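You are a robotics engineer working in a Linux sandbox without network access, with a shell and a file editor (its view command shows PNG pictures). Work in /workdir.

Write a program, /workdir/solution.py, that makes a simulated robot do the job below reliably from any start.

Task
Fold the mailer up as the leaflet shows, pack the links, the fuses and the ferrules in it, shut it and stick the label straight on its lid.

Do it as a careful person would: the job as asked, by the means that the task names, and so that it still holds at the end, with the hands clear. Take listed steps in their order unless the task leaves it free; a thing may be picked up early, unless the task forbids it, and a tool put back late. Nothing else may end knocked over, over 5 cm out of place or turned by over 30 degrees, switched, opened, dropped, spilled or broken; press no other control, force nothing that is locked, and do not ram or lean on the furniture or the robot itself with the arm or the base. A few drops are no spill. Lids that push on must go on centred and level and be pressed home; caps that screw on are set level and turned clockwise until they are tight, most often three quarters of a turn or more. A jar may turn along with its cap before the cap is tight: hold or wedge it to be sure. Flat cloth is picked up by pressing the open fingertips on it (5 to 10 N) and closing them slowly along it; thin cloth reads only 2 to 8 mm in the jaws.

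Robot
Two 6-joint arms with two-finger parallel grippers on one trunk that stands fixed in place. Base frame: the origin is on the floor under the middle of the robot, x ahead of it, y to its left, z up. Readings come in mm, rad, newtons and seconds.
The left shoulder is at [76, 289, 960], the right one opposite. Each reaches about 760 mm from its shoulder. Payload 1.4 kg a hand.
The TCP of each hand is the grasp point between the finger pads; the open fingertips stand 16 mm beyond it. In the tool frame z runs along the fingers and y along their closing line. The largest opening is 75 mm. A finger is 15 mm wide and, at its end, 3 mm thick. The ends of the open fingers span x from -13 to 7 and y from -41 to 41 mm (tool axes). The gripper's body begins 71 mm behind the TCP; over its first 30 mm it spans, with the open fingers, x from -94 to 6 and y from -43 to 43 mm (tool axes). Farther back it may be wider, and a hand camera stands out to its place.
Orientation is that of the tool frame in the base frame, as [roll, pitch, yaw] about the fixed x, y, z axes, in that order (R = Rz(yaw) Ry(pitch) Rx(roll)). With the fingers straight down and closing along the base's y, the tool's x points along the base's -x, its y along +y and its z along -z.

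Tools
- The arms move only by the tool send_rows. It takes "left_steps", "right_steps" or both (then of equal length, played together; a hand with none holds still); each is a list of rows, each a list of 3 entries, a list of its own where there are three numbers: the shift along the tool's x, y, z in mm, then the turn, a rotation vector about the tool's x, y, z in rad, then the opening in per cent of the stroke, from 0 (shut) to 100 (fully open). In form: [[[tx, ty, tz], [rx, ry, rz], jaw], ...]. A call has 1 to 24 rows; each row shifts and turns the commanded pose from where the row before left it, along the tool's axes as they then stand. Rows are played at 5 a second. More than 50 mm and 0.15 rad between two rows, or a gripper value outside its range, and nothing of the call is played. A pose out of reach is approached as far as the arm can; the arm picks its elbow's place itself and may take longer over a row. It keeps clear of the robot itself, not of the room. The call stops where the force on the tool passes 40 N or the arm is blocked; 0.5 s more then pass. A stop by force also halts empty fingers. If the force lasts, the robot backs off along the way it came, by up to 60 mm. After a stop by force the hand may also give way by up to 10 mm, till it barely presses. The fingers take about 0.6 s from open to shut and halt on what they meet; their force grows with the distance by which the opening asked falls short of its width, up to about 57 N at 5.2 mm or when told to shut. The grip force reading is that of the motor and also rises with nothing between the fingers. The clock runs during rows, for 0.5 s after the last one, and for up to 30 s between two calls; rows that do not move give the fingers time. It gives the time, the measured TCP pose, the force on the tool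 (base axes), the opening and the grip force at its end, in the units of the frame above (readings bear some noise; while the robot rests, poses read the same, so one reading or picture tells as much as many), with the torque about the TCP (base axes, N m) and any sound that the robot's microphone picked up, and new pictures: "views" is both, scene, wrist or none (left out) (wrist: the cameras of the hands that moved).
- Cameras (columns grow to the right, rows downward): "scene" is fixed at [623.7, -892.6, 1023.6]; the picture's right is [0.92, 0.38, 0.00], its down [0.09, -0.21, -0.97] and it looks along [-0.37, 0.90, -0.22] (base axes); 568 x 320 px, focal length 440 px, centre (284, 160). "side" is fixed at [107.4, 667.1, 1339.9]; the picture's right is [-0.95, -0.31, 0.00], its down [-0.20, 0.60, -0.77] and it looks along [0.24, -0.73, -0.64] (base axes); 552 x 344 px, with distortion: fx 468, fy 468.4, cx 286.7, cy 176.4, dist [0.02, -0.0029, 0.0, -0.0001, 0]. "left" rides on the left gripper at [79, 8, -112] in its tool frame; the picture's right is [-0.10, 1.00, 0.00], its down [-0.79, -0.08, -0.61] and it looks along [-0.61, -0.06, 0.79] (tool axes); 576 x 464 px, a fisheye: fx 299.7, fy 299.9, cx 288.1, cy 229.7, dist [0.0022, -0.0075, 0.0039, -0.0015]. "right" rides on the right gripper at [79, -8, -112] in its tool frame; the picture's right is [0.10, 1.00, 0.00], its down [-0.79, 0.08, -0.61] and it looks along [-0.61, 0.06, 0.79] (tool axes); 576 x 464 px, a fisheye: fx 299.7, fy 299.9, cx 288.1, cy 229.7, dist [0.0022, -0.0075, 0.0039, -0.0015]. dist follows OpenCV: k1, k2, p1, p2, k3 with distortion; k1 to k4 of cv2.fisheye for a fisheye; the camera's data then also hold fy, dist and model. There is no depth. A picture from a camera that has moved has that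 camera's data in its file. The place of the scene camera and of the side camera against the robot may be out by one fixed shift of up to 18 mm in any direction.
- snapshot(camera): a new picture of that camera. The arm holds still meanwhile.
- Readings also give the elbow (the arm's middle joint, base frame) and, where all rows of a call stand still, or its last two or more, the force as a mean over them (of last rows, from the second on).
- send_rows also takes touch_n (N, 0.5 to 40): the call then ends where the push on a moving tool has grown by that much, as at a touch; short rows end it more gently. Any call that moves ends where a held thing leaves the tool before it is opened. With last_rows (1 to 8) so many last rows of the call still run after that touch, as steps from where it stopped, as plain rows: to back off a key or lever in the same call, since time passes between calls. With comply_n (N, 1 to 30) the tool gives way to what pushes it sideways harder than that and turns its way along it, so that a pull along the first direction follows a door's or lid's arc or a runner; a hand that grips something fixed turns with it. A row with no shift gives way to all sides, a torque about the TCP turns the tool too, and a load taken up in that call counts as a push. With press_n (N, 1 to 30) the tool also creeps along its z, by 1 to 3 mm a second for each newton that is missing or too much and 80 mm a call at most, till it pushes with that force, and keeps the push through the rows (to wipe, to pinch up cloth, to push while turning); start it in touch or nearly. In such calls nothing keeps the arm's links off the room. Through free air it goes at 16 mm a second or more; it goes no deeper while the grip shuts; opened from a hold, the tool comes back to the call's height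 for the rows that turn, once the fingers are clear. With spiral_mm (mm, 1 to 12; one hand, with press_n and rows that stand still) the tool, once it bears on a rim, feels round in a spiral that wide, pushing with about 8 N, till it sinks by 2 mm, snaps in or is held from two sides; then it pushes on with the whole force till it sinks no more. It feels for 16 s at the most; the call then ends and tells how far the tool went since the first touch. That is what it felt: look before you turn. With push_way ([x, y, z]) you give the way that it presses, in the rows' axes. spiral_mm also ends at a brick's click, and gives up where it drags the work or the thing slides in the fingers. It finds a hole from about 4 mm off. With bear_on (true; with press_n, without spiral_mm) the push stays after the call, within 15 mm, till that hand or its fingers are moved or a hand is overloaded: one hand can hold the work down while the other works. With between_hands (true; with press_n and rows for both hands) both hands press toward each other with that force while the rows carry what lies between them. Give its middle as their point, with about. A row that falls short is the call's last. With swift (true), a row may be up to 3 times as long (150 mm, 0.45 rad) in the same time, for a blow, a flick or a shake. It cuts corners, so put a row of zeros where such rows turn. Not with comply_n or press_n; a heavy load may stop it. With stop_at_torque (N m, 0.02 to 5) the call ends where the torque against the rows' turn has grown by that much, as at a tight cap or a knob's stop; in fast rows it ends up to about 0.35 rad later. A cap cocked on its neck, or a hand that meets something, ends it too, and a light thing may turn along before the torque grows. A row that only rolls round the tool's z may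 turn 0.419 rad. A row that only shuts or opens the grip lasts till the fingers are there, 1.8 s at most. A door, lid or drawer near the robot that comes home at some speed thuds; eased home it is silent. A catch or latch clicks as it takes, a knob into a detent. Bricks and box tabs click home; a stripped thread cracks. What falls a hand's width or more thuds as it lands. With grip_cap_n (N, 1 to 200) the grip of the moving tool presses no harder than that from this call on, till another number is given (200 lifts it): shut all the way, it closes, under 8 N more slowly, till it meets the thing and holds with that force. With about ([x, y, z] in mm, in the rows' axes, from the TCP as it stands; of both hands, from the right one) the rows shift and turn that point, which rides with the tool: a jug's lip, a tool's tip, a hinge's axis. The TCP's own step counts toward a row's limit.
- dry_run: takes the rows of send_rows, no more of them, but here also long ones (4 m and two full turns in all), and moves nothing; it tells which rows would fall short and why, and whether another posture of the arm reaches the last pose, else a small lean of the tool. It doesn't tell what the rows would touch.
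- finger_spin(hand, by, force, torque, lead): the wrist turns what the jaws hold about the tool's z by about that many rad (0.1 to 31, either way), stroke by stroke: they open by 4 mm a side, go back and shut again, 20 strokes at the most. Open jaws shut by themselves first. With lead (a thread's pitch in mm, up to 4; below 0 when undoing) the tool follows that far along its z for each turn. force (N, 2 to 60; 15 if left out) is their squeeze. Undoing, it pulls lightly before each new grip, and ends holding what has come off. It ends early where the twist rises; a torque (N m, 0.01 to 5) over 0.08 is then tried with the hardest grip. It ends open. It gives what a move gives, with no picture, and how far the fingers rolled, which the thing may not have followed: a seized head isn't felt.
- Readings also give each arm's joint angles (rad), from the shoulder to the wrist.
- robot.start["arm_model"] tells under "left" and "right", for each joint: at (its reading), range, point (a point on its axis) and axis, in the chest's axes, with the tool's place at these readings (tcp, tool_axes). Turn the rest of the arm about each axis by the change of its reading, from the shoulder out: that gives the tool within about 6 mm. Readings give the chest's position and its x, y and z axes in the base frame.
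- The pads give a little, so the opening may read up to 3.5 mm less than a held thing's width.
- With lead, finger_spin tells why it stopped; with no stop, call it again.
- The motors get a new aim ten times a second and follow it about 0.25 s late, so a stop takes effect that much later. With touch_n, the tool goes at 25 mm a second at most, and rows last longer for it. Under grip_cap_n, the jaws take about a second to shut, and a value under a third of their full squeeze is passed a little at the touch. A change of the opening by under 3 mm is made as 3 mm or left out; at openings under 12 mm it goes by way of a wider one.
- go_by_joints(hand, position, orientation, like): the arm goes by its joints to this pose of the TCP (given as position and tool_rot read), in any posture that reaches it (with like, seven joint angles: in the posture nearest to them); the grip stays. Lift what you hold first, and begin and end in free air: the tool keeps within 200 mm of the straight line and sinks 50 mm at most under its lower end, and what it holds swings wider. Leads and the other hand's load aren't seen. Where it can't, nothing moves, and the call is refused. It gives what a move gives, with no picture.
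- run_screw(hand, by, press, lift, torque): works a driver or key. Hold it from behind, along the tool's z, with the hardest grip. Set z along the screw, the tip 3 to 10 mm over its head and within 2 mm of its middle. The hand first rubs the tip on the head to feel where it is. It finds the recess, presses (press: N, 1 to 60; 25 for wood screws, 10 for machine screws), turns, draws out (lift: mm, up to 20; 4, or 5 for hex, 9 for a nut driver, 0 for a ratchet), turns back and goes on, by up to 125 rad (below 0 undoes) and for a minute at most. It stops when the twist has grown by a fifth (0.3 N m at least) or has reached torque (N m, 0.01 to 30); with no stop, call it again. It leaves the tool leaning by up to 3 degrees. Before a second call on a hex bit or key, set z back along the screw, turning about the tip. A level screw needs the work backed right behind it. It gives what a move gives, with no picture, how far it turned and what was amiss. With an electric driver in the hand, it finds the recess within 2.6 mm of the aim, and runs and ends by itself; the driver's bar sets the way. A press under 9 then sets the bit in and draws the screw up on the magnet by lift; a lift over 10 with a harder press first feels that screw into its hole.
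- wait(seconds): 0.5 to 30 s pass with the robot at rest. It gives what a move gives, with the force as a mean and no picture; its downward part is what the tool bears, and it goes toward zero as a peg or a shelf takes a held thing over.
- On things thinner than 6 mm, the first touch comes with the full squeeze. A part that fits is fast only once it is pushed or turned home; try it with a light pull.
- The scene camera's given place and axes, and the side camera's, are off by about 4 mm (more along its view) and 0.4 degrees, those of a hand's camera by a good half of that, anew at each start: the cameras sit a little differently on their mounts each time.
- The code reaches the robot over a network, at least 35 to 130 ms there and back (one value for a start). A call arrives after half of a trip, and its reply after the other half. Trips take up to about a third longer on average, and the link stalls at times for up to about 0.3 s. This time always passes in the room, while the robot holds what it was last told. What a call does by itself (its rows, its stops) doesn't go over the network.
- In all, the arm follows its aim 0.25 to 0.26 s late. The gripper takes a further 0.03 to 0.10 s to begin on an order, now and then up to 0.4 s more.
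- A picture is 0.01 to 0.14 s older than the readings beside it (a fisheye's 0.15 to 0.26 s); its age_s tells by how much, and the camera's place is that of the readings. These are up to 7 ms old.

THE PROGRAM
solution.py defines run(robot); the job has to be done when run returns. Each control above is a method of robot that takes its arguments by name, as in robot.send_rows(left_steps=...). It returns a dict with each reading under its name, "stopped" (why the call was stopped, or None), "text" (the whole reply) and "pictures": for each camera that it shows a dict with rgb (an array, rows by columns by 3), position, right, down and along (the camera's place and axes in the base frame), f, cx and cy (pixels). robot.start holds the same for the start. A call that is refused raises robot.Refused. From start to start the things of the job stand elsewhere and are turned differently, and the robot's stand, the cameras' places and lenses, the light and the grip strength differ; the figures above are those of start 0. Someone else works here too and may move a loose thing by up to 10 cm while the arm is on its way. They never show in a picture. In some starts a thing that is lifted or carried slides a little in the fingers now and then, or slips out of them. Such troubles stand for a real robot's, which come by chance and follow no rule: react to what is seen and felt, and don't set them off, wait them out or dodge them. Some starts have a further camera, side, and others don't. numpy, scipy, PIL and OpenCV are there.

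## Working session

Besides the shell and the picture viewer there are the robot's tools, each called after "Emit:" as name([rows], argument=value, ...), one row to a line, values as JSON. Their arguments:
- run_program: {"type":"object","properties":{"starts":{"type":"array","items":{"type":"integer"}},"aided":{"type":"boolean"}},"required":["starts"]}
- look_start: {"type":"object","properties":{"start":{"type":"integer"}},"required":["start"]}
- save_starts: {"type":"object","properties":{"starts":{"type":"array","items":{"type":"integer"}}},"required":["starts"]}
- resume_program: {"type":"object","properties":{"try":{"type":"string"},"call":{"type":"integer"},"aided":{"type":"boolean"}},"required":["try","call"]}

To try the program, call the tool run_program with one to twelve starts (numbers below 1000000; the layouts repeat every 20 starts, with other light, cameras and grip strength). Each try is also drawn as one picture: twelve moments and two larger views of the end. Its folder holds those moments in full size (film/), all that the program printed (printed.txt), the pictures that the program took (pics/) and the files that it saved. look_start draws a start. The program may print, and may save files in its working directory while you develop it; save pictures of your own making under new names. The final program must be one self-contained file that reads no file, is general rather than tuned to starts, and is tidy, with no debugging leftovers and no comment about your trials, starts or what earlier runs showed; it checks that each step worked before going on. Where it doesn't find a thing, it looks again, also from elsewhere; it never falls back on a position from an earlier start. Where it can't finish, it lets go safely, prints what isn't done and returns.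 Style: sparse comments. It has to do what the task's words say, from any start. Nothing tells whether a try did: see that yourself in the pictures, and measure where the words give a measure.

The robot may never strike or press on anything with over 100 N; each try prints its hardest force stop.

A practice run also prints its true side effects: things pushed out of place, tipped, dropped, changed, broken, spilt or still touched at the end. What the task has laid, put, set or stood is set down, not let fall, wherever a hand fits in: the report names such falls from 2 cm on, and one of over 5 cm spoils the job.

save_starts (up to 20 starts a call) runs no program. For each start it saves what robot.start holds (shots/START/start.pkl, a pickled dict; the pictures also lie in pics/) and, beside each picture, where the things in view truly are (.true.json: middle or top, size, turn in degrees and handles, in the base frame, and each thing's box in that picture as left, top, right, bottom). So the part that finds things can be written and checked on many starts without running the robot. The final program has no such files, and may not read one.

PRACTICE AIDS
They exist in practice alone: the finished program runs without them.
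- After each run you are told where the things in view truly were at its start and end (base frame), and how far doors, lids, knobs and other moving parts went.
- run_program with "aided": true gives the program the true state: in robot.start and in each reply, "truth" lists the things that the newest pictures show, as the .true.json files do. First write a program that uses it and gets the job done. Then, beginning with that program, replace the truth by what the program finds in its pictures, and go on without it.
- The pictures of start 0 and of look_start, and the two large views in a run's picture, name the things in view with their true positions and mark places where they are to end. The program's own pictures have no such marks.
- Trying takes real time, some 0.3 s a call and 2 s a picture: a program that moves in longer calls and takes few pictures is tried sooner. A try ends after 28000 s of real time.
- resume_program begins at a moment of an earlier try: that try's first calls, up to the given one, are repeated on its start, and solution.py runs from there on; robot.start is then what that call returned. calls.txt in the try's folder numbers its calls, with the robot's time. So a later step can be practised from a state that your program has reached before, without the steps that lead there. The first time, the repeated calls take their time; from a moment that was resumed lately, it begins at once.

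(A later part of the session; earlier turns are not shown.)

```bash
cd /workdir && wc -l src/* && cat src/g_run.py && diff -r src old/src_136
```

```text
  150 src/a_math.py
  182 src/b_motion.py
  125 src/c_card.py
  489 src/d_sight.py
  387 src/e_fold.py
  234 src/f_pack.py
  286 src/g_run.py
 1853 total


# ----------------------------------------------------------------- the job

THINGS = (*COLOURS, 'label')
WORK_X = 378


class Job(Rig):
    """The robot together with what it knows of the table."""

    def __init__(self, robot):
        super().__init__(robot)
        self.hands = {name: Hand(self, name) for name in HANDS}
        self.sight = Sight(self.arms.values())
        self.sight.place[0] = 350
        self.things, self.seen = {}, {}
        self.label_laid = False

    @property
    def box(self):
        return self.sight.box()

    @property
    def angles(self):
        return dict(zip(CREASES, self.sight.angles))

    def need(self, name, low, high=180):
        angle = self.angles[name]
        if not low <= angle <= high:
            raise Trouble(f'the {name} stands at {angle:.0f} degrees')
        return angle

    def views(self, hands=HANDS):
        return [View(self.arms[hand], self.robot.snapshot(camera=hand)['pictures'][hand], self.arms.values()) for hand in hands]

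    def keeping_aims(self, fit, *arguments):
        """A fit changes where the hands are thought to be; they are not to move for that."""
        before = {hand: arm.tip() for hand, arm in self.arms.items()}
        result = fit(*arguments)
        for hand, arm in self.arms.items():
            arm.aim = arm.aim.but(T=arm.tip() @ inv(before[hand]) @ arm.aim.T)
        return result

    def look(self, expected=None, slid=6, strict=True, earlier=()):
        before, self.seen = self.box, dict(zip(HANDS, self.views()))
        if self.keeping_aims(self.sight.follow, [*self.seen.values(), *earlier], expected or {}, slid) < 0.05:
            raise Trouble('lost sight of the mailer')
        if strict and not lies_at(self, before, 4 * slid):
            raise Trouble('the mailer was moved')

    def survey(self):
        """Finds the flat card, and learns the arms' errors from several views of it."""
        sight, seen = self.sight, []
        stands = (((-10, 150, 215), 0, 0, 180), ((10, 125, 125), 35, 0, 180), ((50, 140, 125), 0, 42, 170), ((30, 130, 110), 0, 35, 90))
        room = {name: [hand.way(*stand) for stand in stands] for name, hand in self.hands.items()}
        for k in range(len(stands)):
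            self.move({name: [ways[k]] for name, ways in room.items()}, free=True)
            seen += self.views()
            if k == 0:
                sight.shift(seen, 154, 49)
            self.keeping_aims(sight.refine, seen, np.r_[20, 20, 0.1, np.full(len(CREASES), 0.5)])
        sight.settle()
        for name in THINGS:
            found = [(score + unit(view.camera()[:3, 3] - place[:3, 3])[2] / 2, place)
                     for view in seen for place, score in [find_thing(view, name)] if score > CLEAR]
            self.things[name] = max(found, key=lambda pair: pair[0])[1] if found else self.search(name)

    def spot(self, name, hand, before=None):
        """Where a thing was before, a faint sight of it will do."""
        place, score = find_thing(self.views([hand.name])[0], name, before)
        stayed = name in COLOURS and score > FAINT and before is not None and norm(gap(before, place)[:3]) < 8
        return place if stayed or score > CLEAR else None

    def search(self, name):
        """Looks for a thing from several places above its side of the table."""
        hand = self.hands[LEFT if name == 'label' else RIGHT]
        for x, y in ((370, 300), (450, 260), (400, 400), (310, 220)):
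            hand.reach(Way(pose((x, y * SIDE[hand.name], 930), axes((0.1, 0, -1), (-1, 0, 0))), 0))
            place = self.spot(name, hand)
            if place is not None:
                return place
        raise Trouble(f'found no {name}')

    def fetch(self, name, hand, ways):
        """Goes to a thing by stages, and starts over where it is not seen to lie as before."""
        stage = 0
        for _ in range(8):
            before = self.things[name]
            hand.reach(ways(before)[stage])
            place = self.spot(name, hand, before)
            if place is not None and norm(gap(before, place)[:2]) < (16, 8)[stage]:
                self.things[name] = place
                if stage:
                    return place
                stage = 1
                continue
            hand.reach(ways(before)[0])
            place = self.spot(name, hand, before) if stage else place
            self.things[name], stage = self.search(name) if place is None else place, 0
        raise Trouble(f'could not get to the {name}')

    def recover(self, creases):
        """Frees both hands and finds out, from two heights, how the mailer and the given creases stand."""
        for _ in range(3):
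            try:
                for hand in self.hands.values():
                    withdraw(hand)
                self.move({name: [rest(hand, 250)] for name, hand in self.hands.items()}, free=True)
                above = self.views()
                self.move({name: [rest(hand)] for name, hand in self.hands.items()}, free=True)
                return self.look({name: self.angles[name] for name in creases}, 40, False, above)
            except Trouble as trouble:
                print('While backing away:', trouble)

    def attempt(self, step, creases, *arguments):
        for tries_left in (3, 2, 1, 0):
            try:
                return step(self, *arguments)
            except Trouble as trouble:
                if not tries_left:
                    raise
                print('Trying again:', trouble)
                self.recover(creases)

    def room(self, frame, more=()):
        """How far the flat part of the card, and any more points, would keep from the cartons' board and the feeder."""
        lying = EDGE_AT[EDGE_AT[:, 0] < (54 if self.angles['back wall'] > 15 else 300)]
        P = np.vstack([apply(frame, lying), *more])
        blocks = [(self.things[name], (60, 40)) for name in COLOURS] + [(self.things['label'] @ pose((45, 0, 0)), (60, 60))]
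        return min((abs(apply(inv(T), P)[:, :2]) - half).max(1).min() for T, half in blocks)

    def choose_spot(self, x=WORK_X, turn=0, from_label=300):
        """How far left to work, so that card and hands have room on both sides."""
        def merit(y):
            right_hand = apply(on_table(WORK_X, y), [(88, -125, 0), (85, -160, 0), (-5, -275, 0)])
            return min(self.room(on_table(x, y, turn), right_hand) - 10, self.things['label'][1, 3] - y - from_label, 0) - 0.05 * abs(y)
        return max(range(-80, 61, 4), key=merit)

    def detour(self, goal):
        """A place to slide the card by way of, where the straight way would brush something."""
        def merit(shift):
            via = pose(shift) @ middle
            passed = [blend(end, via, s) for end in (self.box, goal) for s in (0.2, 0.4, 0.6, 0.8, 1)]
            return min(*map(self.room, passed), 10) - 0.12 * norm(shift)
        middle = blend(self.box, goal, 0.5)
        shift = max(grid((-32, 33, 16), (-32, 33, 16)), key=merit)
        return pose(shift) @ middle if shift.any() else None


def on_table(x, y, turn=0):
    return flat(x, y, TABLE + HALF_CARD, math.radians(turn))


def set_up_back(job):
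    left = job.hands[LEFT]
    if job.angles['back wall'] < STANDS:
        x = np.clip(job.box[0, 3], 308, 365)
        drag(job, on_table(x, job.choose_spot(x, 8, 332), 8))
        if job.angles['back wall'] < 15 or job.angles['front wall'] < 12:
            crease_walls(left)
        raise_back_wall(left)


def set_up_front(job):
    if job.angles['front wall'] < STANDS - 2:
        drag(job, on_table(WORK_X, job.choose_spot()))
        raise_front_wall(job.hands[LEFT])


def packing_spot(job, name):
    return on_table(385, np.clip(job.things[name][1, 3] + WING_ROOM, 0, 130))


def close_side(job, side):
    hand, y = job.hands[side], job.choose_spot()
    grip_front_wall(hand.other)
    if job.angles[side + ' wall top'] < 80:
        y = y if side == RIGHT else min(y, job.things['label'][1, 3] - 400)
        slide(hand.other, on_table(WORK_X, y, y / 16 * (y * SIDE[side] < 0)))
        fold_side(hand, side == RIGHT)
    if side == LEFT:
        slide(hand.other, packing_spot(job, next(iter(COLOURS))))
    free_front_wall(hand.other)


def bring(job, spot):
    right = job.hands[RIGHT]
    if not lies_at(job, spot, 20):
        right.reach(rest(right))
        grip_front_wall(right)
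        slide(right, spot)
        free_front_wall(right)


def put_in(job, name):
    right = job.hands[RIGHT]
    if lies_inside(right, name):
        return
    if right.place(Way(job.things[name], 0))[1] < WING_ROOM - 15 or not lies_at(job, on_table(385, np.clip(job.box[1, 3], 0, 130)), 25):
        right.reach(round_wing(right)[0])
        bring(job, packing_spot(job, name))
    pack(right, name, HALF_CARD + CARTON[2] * list(COLOURS).index(name))
    if not lies_inside(right, name):
        raise Trouble(f'the {name} are not in the box')


def lid_spot(job):
    return on_table(385, min(0, job.things['label'][1, 3] - 300))


def set_tuck(job):
    left, right = job.hands.values()
    if job.angles['tuck flap'] < 40:
        right.reach(round_wing(right)[0], rest(right))
        bring(job, lid_spot(job))
        grip_lid(left)
        fold_tuck(right)
        right.reach(rest(right))
        free_lid(left)


def set_wing(job, side):
    hand = job.hands[side]
    if job.angles[side + ' lid wing'] < 83:
        bring(job, lid_spot(job))
        grip_front_wall(hand.other)
        fold_wing(hand)
        hand.reach(rest(hand))
        free_front_wall(hand.other)


def shut(job):
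    if job.angles['lid'] < 84:
        shut_lid(job.hands[RIGHT])
    job.need('lid', 84)
    job.need('tuck flap', 80)
    job.sight.assume({'lid': 91, 'tuck flap': 88}, True)


def stick_label(job):
    left, right = job.hands.values()
    right.reach(rest(right))
    if not job.label_laid:
        if not left.keeps:
            peel_label(left)
        turned = label_in_hand(left)
        if turned is None:
            left.keeps = False
            raise Trouble('the label is not in the fingers')
        lay_label(left, turned)
    askew = label_on_lid(right)
    right.reach(rest(right))
    if askew is None:
        job.label_laid = False
        raise Trouble('the label is not on the lid')
    if abs(askew) > 0.16:
        print(f'The label lies {math.degrees(abs(askew)):.0f} degrees askew.')


STEPS = (
    ('raising the back wall', set_up_back, ('back wall', 'front wall', 'left back ear', 'right back ear')),
    ('raising the front wall', set_up_front, ('front wall', 'left front ear', 'right front ear')),
    *((f'closing the {side} side', close_side, [f'{side} {part}' for part in ('front ear', 'back ear', 'outer wall', 'inner wall')], side)
      for side in (RIGHT, LEFT)),
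    *((f'packing the {name}', put_in, (), name) for name in COLOURS),
    ('folding the tuck flap', set_tuck, ('tuck flap',)),
    *((f'folding the {side} wing', set_wing, (side + ' lid wing',), side) for side in (RIGHT, LEFT)),
    ('shutting the lid', shut, ('lid', 'tuck flap')),
    ('sticking the label on', stick_label, ()))


def run(robot):
    job, to_do = Job(robot), list(STEPS)
    try:
        job.survey()
        while to_do:
            job.attempt(*to_do[0][1:])
            to_do.pop(0)
        print('The mailer is folded, packed, shut and labelled.')
    except (Trouble, robot.Refused, ValueError) as trouble:
        print(f'Gave up: {trouble}. Not done:', ', '.join(step[0] for step in to_do))
        for hand in job.hands.values():
            hand.keeps = False
            with suppress(Trouble, robot.Refused):
                withdraw(hand)
diff -r src/e_fold.py old/src_136/e_fold.py
363c363
<     for pry in (11, 14, 18, 9, 16) * 3:
---
>     for pry in (11, 14, 18, 9, 16):
diff -r src/f_pack.py old/src_136/f_pack.py
212c212
<     goal, undo = label_goal(job), flat(0, 0, 0, np.clip(turned, -0.07, 0.02) - turned)
---
>     goal, undo = label_goal(job), flat(0, 0, 0, -turned * (abs(turned) > 0.08))
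```

```bash
cd /workdir && cat src/a_*.py src/b_*.py
```

```text
import math
import re
from contextlib import suppress
from typing import NamedTuple

import cv2
import numpy as np
from numpy.linalg import norm
from scipy.linalg import block_diag
from scipy.ndimage import map_coordinates
from scipy.spatial.transform import Rotation

HANDS = LEFT, RIGHT = 'left', 'right'
OTHER = {LEFT: RIGHT, RIGHT: LEFT}
UP = np.array([0.0, 0.0, 1.0])
TIP = 16.0


# ---------------------------------------------------------------- geometry

def sind(a):
    return math.sin(math.radians(a))


def cosd(a):
    return math.cos(math.radians(a))


def tand(a):
    return math.tan(math.radians(a))


def atand(t):
    return math.degrees(math.atan(t))


def unit(v):
    v = np.asarray(v, float)
    return v / norm(v)


def rot(v):
    return cv2.Rodrigues(np.asarray(v, float))[0]


def rotvec(R):
    return Rotation.from_matrix(R).as_rotvec()


def pose(p=(0, 0, 0), R=None):
    T = np.eye(4)
    T[:3, 3] = p
    if R is not None:
        T[:3, :3] = R
    return T


def inv(T):
    return pose(-T[:3, :3].T @ T[:3, 3], T[:3, :3].T)


def apply(T, P):
    return np.asarray(P, float) @ T[:3, :3].T + T[:3, 3]


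def screw(point, axis, angle):
    R = rot(np.asarray(axis, float) * angle)
    return pose(point - R @ point, R)


def twist(x):
    return pose(x[:3], rot(x[3:6]))


def gap(A, B):
    return np.r_[B[:3, 3] - A[:3, 3], rotvec(B[:3, :3] @ A[:3, :3].T)]


def blend(A, B, s):
    d = gap(A, B) * s
    return pose(A[:3, 3] + d[:3], rot(d[3:]) @ A[:3, :3])


def axes(z, x):
    z = unit(z)
    x = unit(x - z * np.dot(x, z))
    return np.c_[x, np.cross(z, x), z]


def flat(x, y, z, yaw):
    return pose((x, y, z), rot(UP * yaw))


def yaw_of(T):
    return math.atan2(T[1, 0], T[0, 0])


def wrap(a):
    return (a + math.pi) % (2 * math.pi) - math.pi


# -------------------------------------------------------------- kinematics

SIDE = {'left': 1, 'right': -1}
JOINT_AT = np.array([[60, 0, 919.1], [80, 0, 960], [80, 0, 1224], [325, 0, 1284], [399, 0, 1323.5], [434.3, 0, 1284]])
JOINT_ZERO = np.array([0, 0, math.pi / 2, 0, math.pi / 2, 0])
JOINT_LOW = np.array([-2.583, -1.535, 0.035, -1.535, 0.035, -2.059])
JOINT_HIGH = np.array([3.019, 2.059, 3.054, 1.535, 3.106, 2.059])
TOOL_ZERO = pose((565.3, 0, 1240), axes((1, 0, 0), (0, 0, -1)))
UPPER, FORE, FORE_TILT = 264.0, math.hypot(245, 60), math.atan2(60, 245)


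def chain(hand, q):
    """The tool's pose, and each joint's point and axis, at joint angles q."""
    s = SIDE[hand]
    ways = np.array([[0, 0, -s], [0, 1, 0], [0, 1, 0], [0, 1, 0], [0, 0, s], [-s, 0, 0]], float)
    T = pose((0, 300 * s, 0))
    points, turned = [], []
    for at, way, angle in zip(JOINT_AT, ways, q - JOINT_ZERO):
        points.append(apply(T, at))
        turned.append(T[:3, :3] @ way)
        T = T @ screw(at, way, angle)
    return T @ TOOL_ZERO, np.array(points), np.array(turned)


def forward(hand, q):
    return chain(hand, q)[0]


def inverse(hand, T):
    """Elbow-up joint angles for a tool pose, and their least margin to a limit (negative: out of reach)."""
    s = SIDE[hand]
    w = apply(T, (-44, 0, -166.3)) - (60, 300 * s, 960)
    heading = math.atan2(w[1], w[0])
    R = rot(-UP * heading) @ T[:3, :3]
    z = R[:, 2]
    pitch = math.atan2(-z[2], z[0])
    pitch += 2 * math.pi * (pitch < -2)
    swing = math.asin(np.clip(z[1], -1, 1))
    x = rot(-UP * swing) @ rot((0, -pitch, 0)) @ R[:, 0]
    roll = math.atan2(x[1], -x[2])
    r = math.hypot(w[0], w[1]) - 20 - 74 * math.cos(pitch)
    h = w[2] + 74 * math.sin(pitch)
    c = (r * r + h * h - UPPER ** 2 - FORE ** 2) / (2 * UPPER * FORE)
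    bend = math.acos(np.clip(c, -1, 1))
    lean = math.atan2(r, h) - math.atan2(FORE * math.sin(bend), UPPER + FORE * math.cos(bend))
    elbow = bend + FORE_TILT
    q = np.array([-s * heading, lean, elbow, pitch - lean - elbow + math.pi / 2, math.pi / 2 + s * swing, -s * roll])
    margin = min((q - JOINT_LOW).min(), (JOINT_HIGH - q).min(), (0.97 - c) * 2)
    return q, margin


# ------------------------------------------------------------------ motion

FRICTION = np.array([3, 12, 7, 5, 7, 5.5]) * 1e-3
BACKLASH = np.array([3.5, 1.5, 2, 2, 2, 7]) * 1e-3
JOINT_MIDDLE = np.array([0.5, 0.4, 1.7, 1.0, 1.4, 0.0])
STIFFNESS = np.array([80, 80, 80, 10, 10, 10]) * 1e3
FLEX = np.array([1, 0.8, 2, 2.5, 4.5, 4.5]) * 1e-6
TO_TIP = pose((0, 0, TIP))
TO_TCP = pose((0, 0, -TIP))
NO_LOAD = np.zeros(6)


class Trouble(Exception):
    """A step did not work."""


class Way(NamedTuple):
    """Fingertip pose, opening, force and torque to exert there, and mm per row on the way to it."""
    T: np.ndarray
    jaw: float
    load: np.ndarray = NO_LOAD
    step: float = 25

    def but(self, **changes):
        return self._replace(**changes)

    def pushing(self, force, at=(0, 0, 0)):
        return self.but(load=self.load + np.r_[force, np.cross(self.T[:3, :3] @ at, force)])

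    def moved(self, shift, step=20):
        return self.but(T=pose(shift) @ self.T, load=NO_LOAD, step=step)

    def drawn_back(self, by, step=15):
        return self.moved(-by * self.T[:3, 2], step)


def read_pose(reply, hand):
    return pose(reply[hand + '_position'], Rotation.from_euler('xyz', reply[hand + '_tool_rot']).as_matrix())


def camera_pose(picture):
    return pose(picture['position'], axes(picture['along'], picture['right']))


class Arm:
    """Turns wanted fingertip poses and loads into rows for one soft arm."""

    def __init__(self, hand, reply):
        self.hand = hand
        self.error = np.zeros(18)
        self.white = None
        self.trim = np.zeros(6)
        self.drag = np.zeros(6)
        self.read(reply)
        self.command, self.adrift = read_pose(reply, hand), True
        self.mount = inv(self.command) @ camera_pose(reply['pictures'][hand])
        self.aim = Way(self.tip(), 75.0)

    def read(self, reply):
        self.q = inverse(self.hand, read_pose(reply, self.hand))[0]
        self.width = reply[self.hand + '_gripper_width']
        self.force = np.array(reply[self.hand + '_force'])

    def bias(self, q):
        """True less read joint angles; error holds their offsets and slopes, then the camera's misplacement."""
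        return self.error[:6] + self.error[6:12] * (q - JOINT_MIDDLE)

    def slack(self):
        return BACKLASH * self.drag / FRICTION

    def torque(self, way):
        _, points, turns = chain(self.hand, self.joints(way)[0])
        return np.cross(turns, way.T[:3, 3] - points) @ way.load[:3] + turns @ way.load[3:]

    def tip(self):
        return forward(self.hand, self.q + self.bias(self.q) - self.slack()) @ TO_TIP

    def joints(self, way):
        return inverse(self.hand, way.T @ TO_TCP)

    def expand(self, ways):
        out, a = [], self.aim
        for b in ways:
            d, load = gap(a.T, b.T), b.load - a.load
            n = 1 + int(max(norm(d[:3]) / b.step, norm(d[3:]) / 0.105, abs(b.jaw - a.jaw) / 20,
                            norm(load[:3]) / 3, norm(load[3:]) / 300))
            out += [Way(blend(a.T, b.T, s), a.jaw + (b.jaw - a.jaw) * s, a.load + load * s, b.step)
                    for s in np.arange(1, n + 1) / n]
            a = b
        return out

    def rows(self, ways):
        rows, last = [], self.joints(self.aim)[0]
        for way in ways:
            q = self.joints(way)[0]
            self.drag = np.clip(self.drag + 4 * (q - last), -FRICTION, FRICTION)
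            last = q
            q = q - self.bias(q) + self.slack() + self.trim + self.drag + self.torque(way) / STIFFNESS
            E = inv(self.command) @ forward(self.hand, q)
            x = np.r_[E[:3, 3], rotvec(E[:3, :3])]
            x /= max(1, norm(x[:3]) / 49, norm(x[3:]) / 0.148)
            self.command = self.command @ twist(x)
            rows.append([x[:3].tolist(), x[3:].tolist(), float(np.clip(way.jaw / 0.75, 0, 100))])
        return rows

    def learn_sag(self):
        self.trim += 0.7 * np.clip(self.joints(self.aim)[0] - self.bias(self.q) + self.slack() - self.q, -0.06, 0.06)

    def restart(self):
        """After a stop the command is the measured pose, and the arm has sagged from it."""
        self.command, self.adrift = forward(self.hand, self.q + self.trim * (self.aim.load[2] > -5)), True
        self.aim = Way(self.tip(), self.aim.jaw)


class Rig:
    """Both arms and the newest readings."""

    def __init__(self, robot):
        self.robot = robot
        self.arms = {hand: Arm(hand, robot.start) for hand in HANDS}
        self.heard = ''
        self.take(robot.start)

    def take(self, reply):
        for arm in self.arms.values():
            arm.read(reply)
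        self.heard += ' '.join(re.findall(r'heard.*', reply.get('text', '')))
        return reply

    def aim(self, hand):
        return self.arms[hand].aim

    def wait(self, seconds):
        self.take(self.robot.wait(seconds=seconds))

    def move(self, paths, free=False, carrying=False, **options):
        """Plays each hand's ways; free tells that they end in free air."""
        plan = {hand: self.arms[hand].expand(ways) for hand, ways in paths.items()}
        count, done = max(map(len, plan.values())), 0
        plan = {hand: ways + ways[-1:] * (count - len(ways)) for hand, ways in plan.items()}
        while done < count:
            rows = {hand + '_steps': self.arms[hand].rows(ways[done:done + 24]) for hand, ways in plan.items()}
            reply = self.take(self.robot.send_rows(**rows, views='none', **options))
            why = reply['stopped'] or ''.join(re.findall(r'\w+ hand out of reach.*', reply['text'])[:1])
            row = re.search(r'row (\d+)', why)
            done = min(count, done + (int(row.group(1)) if row else 24))
            for hand, ways in plan.items():
                self.arms[hand].aim = ways[done - 1]
            if why:
                self.after_stop(why, plan, carrying)
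                done -= 'held thing' in why
                free &= done < count
        if free:
            for hand in plan:
                self.anchor(hand)
                self.arms[hand].learn_sag()

    def anchor(self, hand):
        """Rows only add to the commanded pose; a move by joints makes it known again."""
        arm = self.arms[hand]
        if arm.adrift:
            angles = Rotation.from_matrix(arm.command[:3, :3]).as_euler('xyz')
            with suppress(self.robot.Refused):
                reply = self.take(self.robot.go_by_joints(hand=hand, position=arm.command[:3, 3].tolist(), orientation=angles.tolist(),
                                                          like=np.insert(arm.q, 2, 0).tolist()))
                arm.adrift = False
                if reply['stopped']:
                    self.after_stop(reply['stopped'], [hand], True)

    def after_stop(self, why, moving, carrying):
        """Work goes on after a row that fell a little short, or after springy card slipped between the jaws."""
        aims = {hand: arm.aim for hand, arm in self.arms.items()}
        for arm in self.arms.values():
            arm.restart()
        short = re.search(r'short by ([\d.]+) mm', why)
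        if not (float(short.group(1)) < 25 if short else 'held thing' in why and not carrying):
            raise Trouble(why)
        for hand, aim in aims.items():
            if hand not in moving and aim.load.any():
                self.move({hand: [aim]})
```

```bash
cd /workdir && cat src/d_sight.py
```

```text
# ------------------------------------------------------------------ seeing

def corners(*spans):
    return np.stack(np.meshgrid(*[np.linspace(a, b, 3) for a, b in spans]), -1).reshape(-1, 3)


def grid(xs, ys, z=0.0):
    return np.stack(np.meshgrid(np.arange(*xs), np.arange(*ys), [float(z)]), -1).reshape(-1, 3)


def gripper_parts(width):
    """Convex parts of a gripper in its tool frame."""
    profile = ((16, 3, -5), (0, 6, -14), (-14, 9, -24), (-34, 17, -42), (-52, 25, -66), (-62, 25, -94))
    parts = [np.vstack([corners((x, 6), (s * width / 2, s * (width / 2 + y)), (z, z)) for z, y, x in profile[k:k + 4]])
             for s in (1, -1) for k in (0, 2)]
    return parts + [corners((-94, 8), (-46, 46), (-95, -58)), corners((-94, -60), (-62, 62), (-95, -70)),
                    corners((-76, -12), (-32, 32), (-210, -95)), corners((-20, 96), (-20, 20), (-130, -106))]


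class View:
    """A hand camera's picture, with the joint angles it was taken at."""

    def __init__(self, arm, picture, arms):
        self.arm, self.lens = arm, picture
        self.q = inverse(arm.hand, camera_pose(picture) @ inv(arm.mount))[0] - arm.slack() - FLEX * arm.torque(arm.aim)
        self.jitter = np.zeros(6)
        self.shaky = 1 + norm(arm.aim.load[:3]) / 9 + 3 * (self.q[2] < 0.7)
        self.rgb = cv2.GaussianBlur(picture['rgb'].astype(np.float32), (0, 0), 0.7)
        self.free = self.room_before_grippers(arms)
        if arm.white is None:
            arm.white = self.table_colour()
        self.rgb /= arm.white
        self.light = self.rgb.mean(2)
        self.tint = self.rgb[..., 0] - self.rgb[..., 2]
        self.brown = self.tint / (3 * self.light + 12)

    def joints(self):
        return self.q + self.arm.bias(self.q) + self.jitter

    def camera(self):
        return forward(self.arm.hand, self.joints()) @ self.arm.mount @ twist(self.arm.error[12:])

    def pixels(self, P):
        """Projects points that are given in the camera's frame."""
        lens = self.lens
        r = np.hypot(P[..., 0], P[..., 1]) + 1e-9
        a = np.minimum(np.arctan2(r, P[..., 2]), 1.5)
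        scale = a * np.polyval(np.r_[lens['dist'][::-1], 1], a * a) / r
        return P[..., :2] * scale[..., None] * (lens['f'], lens['fy']) + (lens['cx'], lens['cy'])

    def room_before_grippers(self, arms):
        """For each pixel, how far the view is free of both grippers and of the lens's rim."""
        rows, columns = np.indices(self.rgb.shape[:2])
        radius = np.hypot(columns - self.lens['cx'], rows - self.lens['cy'])
        free = np.where(radius < 1.02 * self.lens['f'], 1e4, 0).astype(np.float32)
        for arm in arms:
            into = inv(self.camera()) @ arm.tip() @ TO_TCP
            for part in gripper_parts(arm.width)[:-1 if arm is self.arm else None]:
                P = apply(into, part)
                P = P[P[:, 2] > 0]
                if len(P):
                    hull = cv2.convexHull(self.pixels(P).astype(np.int32))
                    free = np.minimum(free, cv2.fillConvexPoly(free.copy(), hull, float(norm(P, axis=1).min())))
        return cv2.erode(free, np.ones((9, 9), np.uint8), borderValue=0)

    def table_colour(self):
        """The table is the least brown of what lies in its plane."""
        at = self.pixels(apply(inv(self.camera()), grid((280, 620, 8), (-420, 420, 8), TABLE)))
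        colours = self.rgb[tuple(at[self.at(self.free, at) > 1e3].astype(int).T[::-1])]
        colours = colours[np.argsort(colours[:, 0] / (colours[:, 2] + 1))]
        colour = np.median(colours[len(colours) // 8:len(colours) * 3 // 8], 0)
        return colour / colour.mean()

    @staticmethod
    def at(image, p):
        return map_coordinates(image, (p[..., 1], p[..., 0]), order=1)

    def cardness(self, p):
        return np.clip((self.at(self.brown, p) - 0.045) / 0.04, 0, 1)


CREASES = list(PANELS)[1:]


def carried_by(name):
    return [] if name == 'bottom' else [name] + carried_by(PANELS[name].parent)


CARRIES = np.array([[crease in carried_by(name) for crease in CREASES] for name in PANELS])


def side_lines(outline):
    """Each side's start, its step to the next corner and its outward normal."""
    P = np.array(outline, float)
    D = np.roll(P, -1, 0) - P
    N = D[:, ::-1] * (1, -1) / norm(D, axis=1)[:, None]
    return P, D, N * np.sign(np.sum((P - P.mean(0)) * N, 1))[:, None]


def outline_samples(step=6):
    """Points round every panel: panel, the crease that they lie on (or -1), place and outward normal."""
    samples = []
    for index, (name, panel) in enumerate(PANELS.items()):
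        for start, side, normal in zip(*side_lines(panel.outline)):
            count = int(norm(side) / step)
            for p in start + np.outer((np.arange(count) + 0.5) / max(count, 1), side):
                on = [k for k, crease in enumerate(CREASES) if name in (crease, PANELS[crease].parent)
                      and abs((p - PANELS[crease].hinge) @ PANELS[crease].axis[::-1]) < 0.1]
                notch_or_tab = not on and (abs(p[1]) < 15 and p[0] < 0 or abs(p[0]) < 14 and abs(p[1]) > 220)
                if not notch_or_tab:
                    samples.append((index, on[0] if on else -1, np.r_[p, 0], np.r_[normal, 0]))
    return [np.array(column) for column in zip(*samples)]


def face_samples(step=16):
    P = grid((-116, 290, step), (-224, 230, step))
    inside = [(index, p) for index, (N, reach) in enumerate(FENCES) for p in P[(P[:, :2] @ N.T < reach - 3).all(1)]]
    return [np.array(column) for column in zip(*inside)]


FENCES = [(N, np.sum(P * N, 1)) for P, _, N in (side_lines(panel.outline) for panel in PANELS.values())]
EDGE_PANEL, EDGE_CREASE, EDGE_AT, EDGE_OUT = outline_samples()
FACE_PANEL, FACE_AT = face_samples()


def each(frames, P, point=1):
    return np.einsum('nij,nj->ni', frames[:, :3, :3], P) + point * frames[:, :3, 3]


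def first_card(frames, eye, rays):
    """How far each ray goes before it meets a panel."""
    nearest = np.full(len(rays), np.inf)
    for frame, (N, reach) in zip(frames, FENCES):
        start, way = apply(inv(frame), eye), rays @ frame[:3, :3]
        far = -start[2] / (way[:, 2] + 1e-12)
        hit = (far > 0) & ((start[:2] + far[:, None] * way[:, :2]) @ N.T < reach).all(1)
        nearest[hit] = np.minimum(nearest, far)[hit]
    return nearest


def turn_about(points, ways):
    return np.hstack([np.cross(points, ways), ways])


class Edges:
    """The card's edges as one view should show them, and how each moves with every unknown."""

    def __init__(self, view, frames, angles, only=None):
        self.view = view
        camera = view.camera()
        eye, into = camera[:3, 3], inv(camera)
        keep = np.r_[abs(angles) > 30, True][EDGE_CREASE] & (True if only is None else CARRIES[EDGE_PANEL, only])
        panel = EDGE_PANEL[keep]
        P, out, face = each(frames[panel], EDGE_AT[keep]), each(frames[panel], EDGE_OUT[keep], 0), frames[panel, :3, 2]
        along = np.cross(out, face)
        aside = np.cross(P - eye, along)
        slant = norm(aside, axis=1) / norm(P - eye, axis=1)
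        aside *= (np.sign(np.sum(aside * out, 1)) / norm(aside, axis=1))[:, None]
        P = P + face * HALF_CARD * np.sign(np.sum(face * aside, 1))[:, None]
        rays = P + 2.5 * aside - eye
        far = norm(rays, axis=1)
        behind = first_card(frames, eye, rays / far[:, None])
        Q = apply(into, P)
        at = view.pixels(Q)
        seen = (behind > far - 4) & (slant > 0.3) & (view.at(view.free, at) > far)
        self.panel, self.far, self.inner, self.at = panel[seen], far[seen], np.isfinite(behind[seen]), at[seen]
        P, Q, along, aside = P[seen], Q[seen], along[seen], aside[seen]
        slopes = np.stack([view.pixels(Q + 0.1 * way) - self.at for way in camera[:3, :3]], 2) * 10
        normal = np.einsum('nij,nj->ni', slopes, along)[:, ::-1] * (1, -1)
        pull = np.einsum('ni,nij->nj', normal, slopes)
        scale = (np.sign(np.sum(pull * aside, 1)) / norm(normal, axis=1))[:, None]
        self.normal, pull = normal * scale, pull * scale
        self.per_mm = norm(pull, axis=1)
        self.wrench = np.hstack([pull, np.cross(P, pull)])

    def match(self, spread):
        """Looks across each edge, spread pixels wide: gives where it lies and how well it shows."""
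        view = self.view
        reach = int(min(2.2 * spread.max(initial=1), 36)) + 4
        steps = np.arange(-reach, reach + 1.0)
        line = self.at[:, None] + steps[:, None] * self.normal[:, None]
        light, tint, card = view.at(view.light, line), view.at(view.tint, line), view.cardness(line)
        free = view.at(view.free, line) > self.far[:, None]
        change = np.hypot(light[:, 2:] - light[:, :-2], tint[:, 2:] - tint[:, :-2]) / (light[:, 1:-1] + 10)
        before, here, after = change[:, 1:-3], change[:, 2:-2], change[:, 3:-1]
        inside = np.maximum(card[:, :-6], card[:, 2:-4])
        outside = np.where(self.inner[:, None], card[:, 6:], 1 - card[:, 6:])
        shown = np.clip((here - 0.04) / 0.1, 0, 1) * inside * outside * free[:, 3:-3] * (here >= np.maximum(before, after))
        shown *= np.exp(-0.5 * (steps[3:-3] / spread[:, None]) ** 2)
        best = (np.arange(len(line)), (shown * (1 + np.minimum(here, 0.5))).argmax(1))
        fine = 0.5 * (before - after)[best] / np.minimum((before - 2 * here + after)[best], -1e-6)
        self.bare = 1 - card[:, :reach + 1].max(1)
        return steps[3:-3][best[1]] + np.clip(fine, -0.5, 0.5), shown[best]


class Sight:
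    """Fits the mailer's place, its creases' angles and both arms' errors to pictures."""

    ARM_DOUBT = np.r_[[0.045] * 6, [0.014] * 6, [1.6] * 3, [0.003] * 3]
    ARM_DRIFT = np.r_[[0.0012] * 6, [0.0] * 12]
    JITTER = np.array([1.5, 1.5, 2, 2, 2, 4]) * 1e-3

    def __init__(self, arms):
        self.arms = list(arms)
        self.place = np.zeros(3)
        self.angles = np.zeros(len(CREASES))
        self.firm = np.zeros(len(CREASES), bool)
        self.arm_errors = np.zeros(36)
        self.arm_doubt = block_diag(*[self.first_doubt(arm.hand) for arm in self.arms])

    def first_doubt(self, hand):
        """The joints' errors go together such that the tool lies only some millimetres off."""
        T, points, turns = chain(hand, JOINT_MIDDLE)
        slopes = np.pad(np.cross(turns, T[:3, 3] - points).T, ((0, 0), (0, 12))) / [[3], [5], [3]]
        return np.linalg.inv(np.diag(self.ARM_DOUBT ** -2) + slopes.T @ slopes)

    def box(self):
        return flat(*self.place[:2], TABLE + HALF_CARD, self.place[2])

    def put(self, box):
        self.place = np.r_[box[:2, 3], yaw_of(box)]

    def assume(self, angles, firm=False):
        for name, angle in angles.items():
            self.angles[CREASES.index(name)], self.firm[CREASES.index(name)] = angle, firm

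    def frames(self):
        frames = panel_frames(dict(zip(CREASES, self.angles)))
        return self.box() @ np.array([frames[name] for name in PANELS])

    def slopes(self, edges, frames):
        """Pixels across each edge for a change of the place, the creases, the view's arm and its joints."""
        view = edges.view
        hinges = np.array([np.r_[PANELS[name].hinge, 0] for name in CREASES])
        ways = np.array([np.r_[PANELS[name].axis, 0] for name in CREASES])
        creases = turn_about(each(frames[1:], hinges), each(frames[1:], ways, 0)) * math.radians(1)
        place = np.vstack([np.eye(2, 6), turn_about(self.box()[:3, 3], UP)])
        camera = view.camera()
        mount = np.vstack([np.hstack([camera[:3, :3].T, np.zeros((3, 3))]), turn_about(camera[:3, 3], camera[:3, :3].T)])
        joints = -edges.wrench @ turn_about(*chain(view.arm.hand, view.joints())[1:]).T
        arm = np.hstack([joints, joints * (view.q - JOINT_MIDDLE), -edges.wrench @ mount.T])
        arms = [arm * (other is view.arm) for other in self.arms]
        return np.hstack([edges.wrench @ place.T, edges.wrench @ creases.T * CARRIES[edges.panel], *arms]), joints

    def state(self, views):
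        return np.hstack([self.place, self.angles] + [arm.error for arm in self.arms] + [view.jitter for view in views])

    def restore(self, views, state):
        self.place, self.angles, *rest = np.split(state.copy(), np.cumsum([3, len(CREASES), 18, 18] + [6] * len(views)))
        for arm, error in zip(self.arms, rest):
            arm.error = error
        for view, jitter in zip(views, rest[2:]):
            view.jitter = jitter

    def refine(self, views, spread, rounds=7):
        """Gauss-Newton from the present state toward the edges, which are sought in ever narrower bands."""
        doubt = block_diag(np.diag(spread ** 2), self.arm_doubt, *[np.diag((self.JITTER * view.shaky) ** 2) for view in views])
        known, mean = np.linalg.inv(doubt), self.state(views)
        mean[len(spread):] = np.r_[self.arm_errors, np.zeros(6 * len(views))]
        for turn in range(rounds):
            frames, state = self.frames(), self.state(views)
            slopes, misses, trust, bands = [], [], [], []
            for k, view in enumerate(views):
                edges = Edges(view, frames, self.angles)
                J, joints = self.slopes(edges, frames)
                J = np.hstack([J] + [joints * (k == n) for n in range(len(views))])
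                noise = np.hypot(0.5, np.where(edges.inner, 1.3, 0.5) * edges.per_mm)
                band = np.hypot(1.5 * noise, np.sqrt(np.sum(J @ doubt * J, 1)) * 1.5 * 0.6 ** turn)
                miss, shown = edges.match(band)
                slopes.append(J / noise[:, None])
                misses.append(miss / noise)
                trust.append(np.minimum(2 * shown, 1) / 6)
                bands.append(np.maximum(band / noise / 3, 1.2))
            J, miss, trust, band = map(np.concatenate, (slopes, misses, trust, bands))
            step = np.zeros(len(state))
            for _ in range(4):
                weight = trust / band ** 2 / (1 + ((miss - J @ step) / band) ** 2)
                total = known + J.T @ (J * weight[:, None])
                step = np.linalg.solve(total, J.T @ (weight * miss) + known @ (mean - state))
            self.restore(views, state + step)
        self.doubt = np.linalg.inv(total)

    def settle(self):
        """What the last fit told about the arms is kept for the next."""
        arms = slice(3 + len(CREASES), 39 + len(CREASES))
        self.arm_errors = np.hstack([arm.error for arm in self.arms])
        self.arm_doubt = self.doubt[arms, arms] + np.diag(np.tile(self.ARM_DRIFT, 2) ** 2)

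    def support(self, views, only=None, turn=0.0):
        """How well the edges show, or only those that one crease carries, give or take a turn of it."""
        frames, total, count = self.frames(), 0.0, 0
        for view in views:
            edges = Edges(view, frames, self.angles, only)
            play = abs(self.slopes(edges, frames)[0][:, 3 + only]) * turn if turn else 0
            shown = edges.match(np.hypot(np.hypot(1, 1.2 * edges.per_mm), play))[1]
            total += np.sum(shown - np.where(edges.inner, 0.25, 0.4) - edges.bare)
            count += len(shown)
        return total, count

    def swing(self, views, crease):
        """Tries a crease's whole range; tells by how much the best angle beats those far from it."""
        name = CREASES[crease]
        tried = np.arange(-42 if 'ear' in name else -6, 94 if name == 'lid' else 113 if 'wing' in name else 125, 3.0)
        scores = -0.03 * abs(tried - self.angles[crease])
        for k, self.angles[crease] in enumerate(tried):
            scores[k] += self.support(views, crease, 1.5)[0]
        self.angles[crease] = tried[scores.argmax()]
        return scores.max() - scores[abs(tried - self.angles[crease]) > 13].max()

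    def track(self, views, expected, slid):
        """Follows the mailer; the creases in expected may stand anywhere, the others about as before."""
        moved = [CREASES.index(name) for name in expected]
        self.assume(expected)
        spread = np.r_[slid, slid, slid / 170, np.select([self.firm, abs(self.angles) > 4], [0.1, 3], 1)]
        if moved:
            spread[3:][moved] = 20
            self.refine(views, spread, 5)
            self.assume(expected)
            self.margins = {CREASES[crease]: self.swing(views, crease) for crease in moved}
            spread[3:][moved] = 4
        self.refine(views, spread)
        total, count = self.support(views)
        return total / (count + 20)

    def follow(self, views, expected, slid):
        """Tracks the mailer, or else seeks it all round; tells how well it fits the pictures (up to 0.5)."""
        self.assume(expected)
        start = self.state(views)
        fit = self.track(views, expected, slid)
        if fit < 0.25:
            near = self.state(views)
            self.restore(views, start)
            self.shift(views, 112, 28)
            far = self.track(views, expected, 14)
            if far < max(fit + 0.1, 0.2):
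                self.restore(views, near if fit > 0.05 else start)
                return fit
            fit = far
        self.settle()
        return fit

    def shift(self, views, far, turn):
        """Tries places all round for the one where most of the card's faces fall on brown."""
        P = apply(inv(self.box()), each(self.frames()[FACE_PANEL], FACE_AT))
        for step in (14, 5):
            shifts = grid((-far, far + 1, step), (-far, far + 1, step))[:, None]
            tried = []
            for yaw in self.place[2] + np.radians(np.arange(-turn, turn + 0.1, step / 2)):
                moved = apply(flat(*self.place[:2], TABLE + HALF_CARD, yaw), P) + shifts
                score = sum(self.brownness(view, moved).sum(1) for view in views)
                tried.append((score.max(), *(self.place[:2] + shifts[score.argmax(), 0, :2]), yaw))
            self.place, far, turn = np.array(max(tried)[1:]), 15, 7.5

    @staticmethod
    def brownness(view, P):
        """1 where a point falls on brown, -1 where it falls on something else, 0 where it is hidden."""
        Q = apply(inv(view.camera()), P)
        at = view.pixels(Q)
        return (2 * view.cardness(at) - 1) * (view.at(view.free, at) > norm(Q, axis=-1))


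CLEAR, FAINT = 0.47, 0.2
CARTON = np.array([76.0, 46.0, 16.0])
BOARD = TABLE + 9
PRINTED = 27.0
COLOURS = {'links': 2, 'fuses': 0, 'ferrules': 1}
LABEL = np.array([75.0, 55.0])
FEEDER_TOP = TABLE + 75
ANYWHERE = grid((275, 720, 7), (-600, 600, 7))
NEARBY = grid((-42, 43, 6), (-42, 43, 6))
OUTWARD = np.repeat([(-1, 0, 0), (0, -1, 0), (1, 0, 0), (0, 1, 0)], 7, 0)


def tone_at(view, tone, P):
    Q = apply(inv(view.camera()), P)
    at = view.pixels(Q)
    return np.where(view.at(view.free, at) > norm(Q, axis=-1), view.at(tone, at), 0.5)


def border(size, *grows):
    """Points round a rectangle, at given distances outside it."""
    P = OUTWARD + np.cross(UP, OUTWARD) * np.tile(np.linspace(-0.86, 0.86, 7), 4)[:, None]
    return np.vstack([P * (size[0] / 2 + grow, size[1] / 2 + grow, 0) for grow in grows])


def best_fit(view, pattern, frame, shifts, turns):
    """A pattern lists tones and the points where they should be high; gives the pose that suits it best, and how well."""
    tried = []
    for turn in np.radians(turns):
        score = sum(tone_at(view, tone, apply(frame, shifts[:, None] + P @ rot(UP * turn).T)).mean(1) for tone, P in pattern)
        tried.append((score.max() - len(pattern) + 1, *shifts[score.argmax()], turn))
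    score, *place = max(tried)
    return frame @ flat(*place), score


def polish(view, pattern, frame, steps=(3, 1.2, 0.5)):
    for step in steps:
        span = (-3 * step, 3.1 * step, step)
        frame, score = best_fit(view, pattern, frame, grid(span, span), np.arange(*span))
    return frame, score


def find_patch(view, tone, size, plane, places, turn=90):
    """The pose of the rectangle in the plane in which the tone is high, and how clearly it shows (up to 1)."""
    pattern = (tone, border(size, -2, -5, -11)), (1 - tone, border(size, 2, 6))
    places = places[tone_at(view, tone, apply(plane, places)) > 0.7]
    if not len(places):
        return None, 0
    return polish(view, pattern, best_fit(view, pattern, plane, places[::len(places) // 1500 + 1], np.arange(-turn, turn, 15))[0])


def without_print(view, tone):
    size = 2 * int(np.clip(700 / (view.camera()[2, 3] - BOARD - CARTON[2]), 3, 8)) + 1
    return cv2.GaussianBlur(cv2.morphologyEx(tone.astype(np.float32), cv2.MORPH_CLOSE, np.ones((size, size))), (0, 0), 1)


def colour_tone(view, name):
    own, others = view.rgb[..., COLOURS[name]], np.delete(view.rgb, COLOURS[name], 2).max(2)
    return without_print(view, np.clip(((own - others) / (own + others + 15) - (0.22 if name == 'fuses' else 0.04)) / 0.12, 0, 1))


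def fit_carton(view, tones, carton):
    """A carton has its own colour but for a strip of black print along its top; also tells if wood lies round it."""
    own, wood, plain, printed = tones
    rim, half = border(CARTON, 0), UP * CARTON[2] / 2
    rays = apply(inv(carton), view.camera()[:3, 3]) - rim
    facing = np.sum(rays * OUTWARD, 1) / norm(rays, axis=1)
    coloured = np.vstack([border((CARTON[0], PRINTED), -2, -5) + half + (0, (PRINTED - CARTON[1]) / 2, 0)]
                         + [rim[facing > 0.25] + half * k for k in (-0.7, 0, 0.7)])
    strip = border((CARTON[0], CARTON[1] - PRINTED), -3, -7) + half + (0, PRINTED / 2, 0)
    around = border(CARTON, 2, 5) - half * np.tile(np.sign(facing), 2)[:, None]
    pattern = (own + 0.25 * plain, coloured), (0.5 + 0.25 * plain * (1 + printed), strip), (wood + 0.85 * plain, around)
    carton, score = polish(view, pattern, carton)
    return carton, score, tone_at(view, wood, apply(carton, around)).mean() > 0.3


def find_carton(view, name, before=None):
    """Looks on the board's level, and on the table's where no board shows round the carton."""
    own = colour_tone(view, name)
    wood = np.clip((view.brown - 0.05) / 0.06, 0, 1) * (1 - own)
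    printed = without_print(view, np.clip(5 - 5.5 * view.light / (without_print(view, view.light) + 1), 0, 1))
    tones = own, wood, 1 - own - wood, printed
    places = ANYWHERE if before is None else ANYWHERE[norm(ANYWHERE[:, :2] - before[:2, 3], axis=1) < 125]
    for ground in (BOARD, TABLE):
        patch = find_patch(view, own, (CARTON[0], PRINTED), pose(UP * (ground + CARTON[2])), places)[0]
        if patch is None:
            return None, 0
        guesses = [patch @ flat(0, 0, 0, turn) @ pose((0, (CARTON[1] - PRINTED) / 2, -CARTON[2] / 2)) for turn in (0, math.pi)]
        if before is not None:
            guesses.append(flat(*before[:2, 3], ground + CARTON[2] / 2, yaw_of(before)))
        carton, score, on_wood = max((fit_carton(view, tones, guess) for guess in guesses), key=lambda fit: fit[1])
        if on_wood:
            break
    return carton, score


def fit_label(view, white, tone, *where):
    """The label's pose, how clearly it and its print show, and how dark its surroundings are beside it."""
    label, score = find_patch(view, tone, LABEL, *where)
    if label is None:
        return None, 0, 0
    face = apply(label, grid((-30, 31, 2), (-20, 21, 2)))
    ink = tone_at(view, 1.5 - view.rgb.min(2) / (white + 1), face).mean() - 0.5
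    light = white / (np.median(tone_at(view, white, face)) + 1)
    label = polish(view, ((light, border(LABEL, -1)), (1 - light, border(LABEL, 1))), label, (0.8, 0.3))[0]
    return label, score * np.clip(ink / 0.04, 0, 1), 1 - np.percentile(tone_at(view, light, apply(label, border(LABEL, 5))), 30)


def find_label(view):
    """Looks for it on the dark feeder, in full light and in shade."""
    white = without_print(view, view.rgb.min(2))
    fits = [fit_label(view, white, np.clip(2.5 * white / bright - 1, 0, 1), pose(UP * FEEDER_TOP), ANYWHERE[ANYWHERE[:, 0] < 620])
            for bright in np.percentile(white, 99.7) * np.array([1, 0.72, 0.5])]
    return max(((label, score * min(dark / 0.55, 1)) for label, score, dark in fits), key=lambda fit: fit[1])


def label_near(view, near):
    """How far the label is turned from a pose in whose plane it should lie; None where it is not there."""
    white = without_print(view, view.rgb.min(2))
    bright = np.percentile(tone_at(view, white, apply(near, NEARBY * (0.6, 0.4, 0))), 85)
    plain = without_print(view, np.clip((0.14 - view.brown) / 0.05, 0, 1))
    label, score, _ = fit_label(view, white, np.clip(4 * white / bright - 2.4, 0, 1) * plain, near, NEARBY, 45)
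    return yaw_of(inv(near) @ label) if score > CLEAR else None


def find_thing(view, name, before=None):
    return find_label(view) if name == 'label' else find_carton(view, name, before)
```

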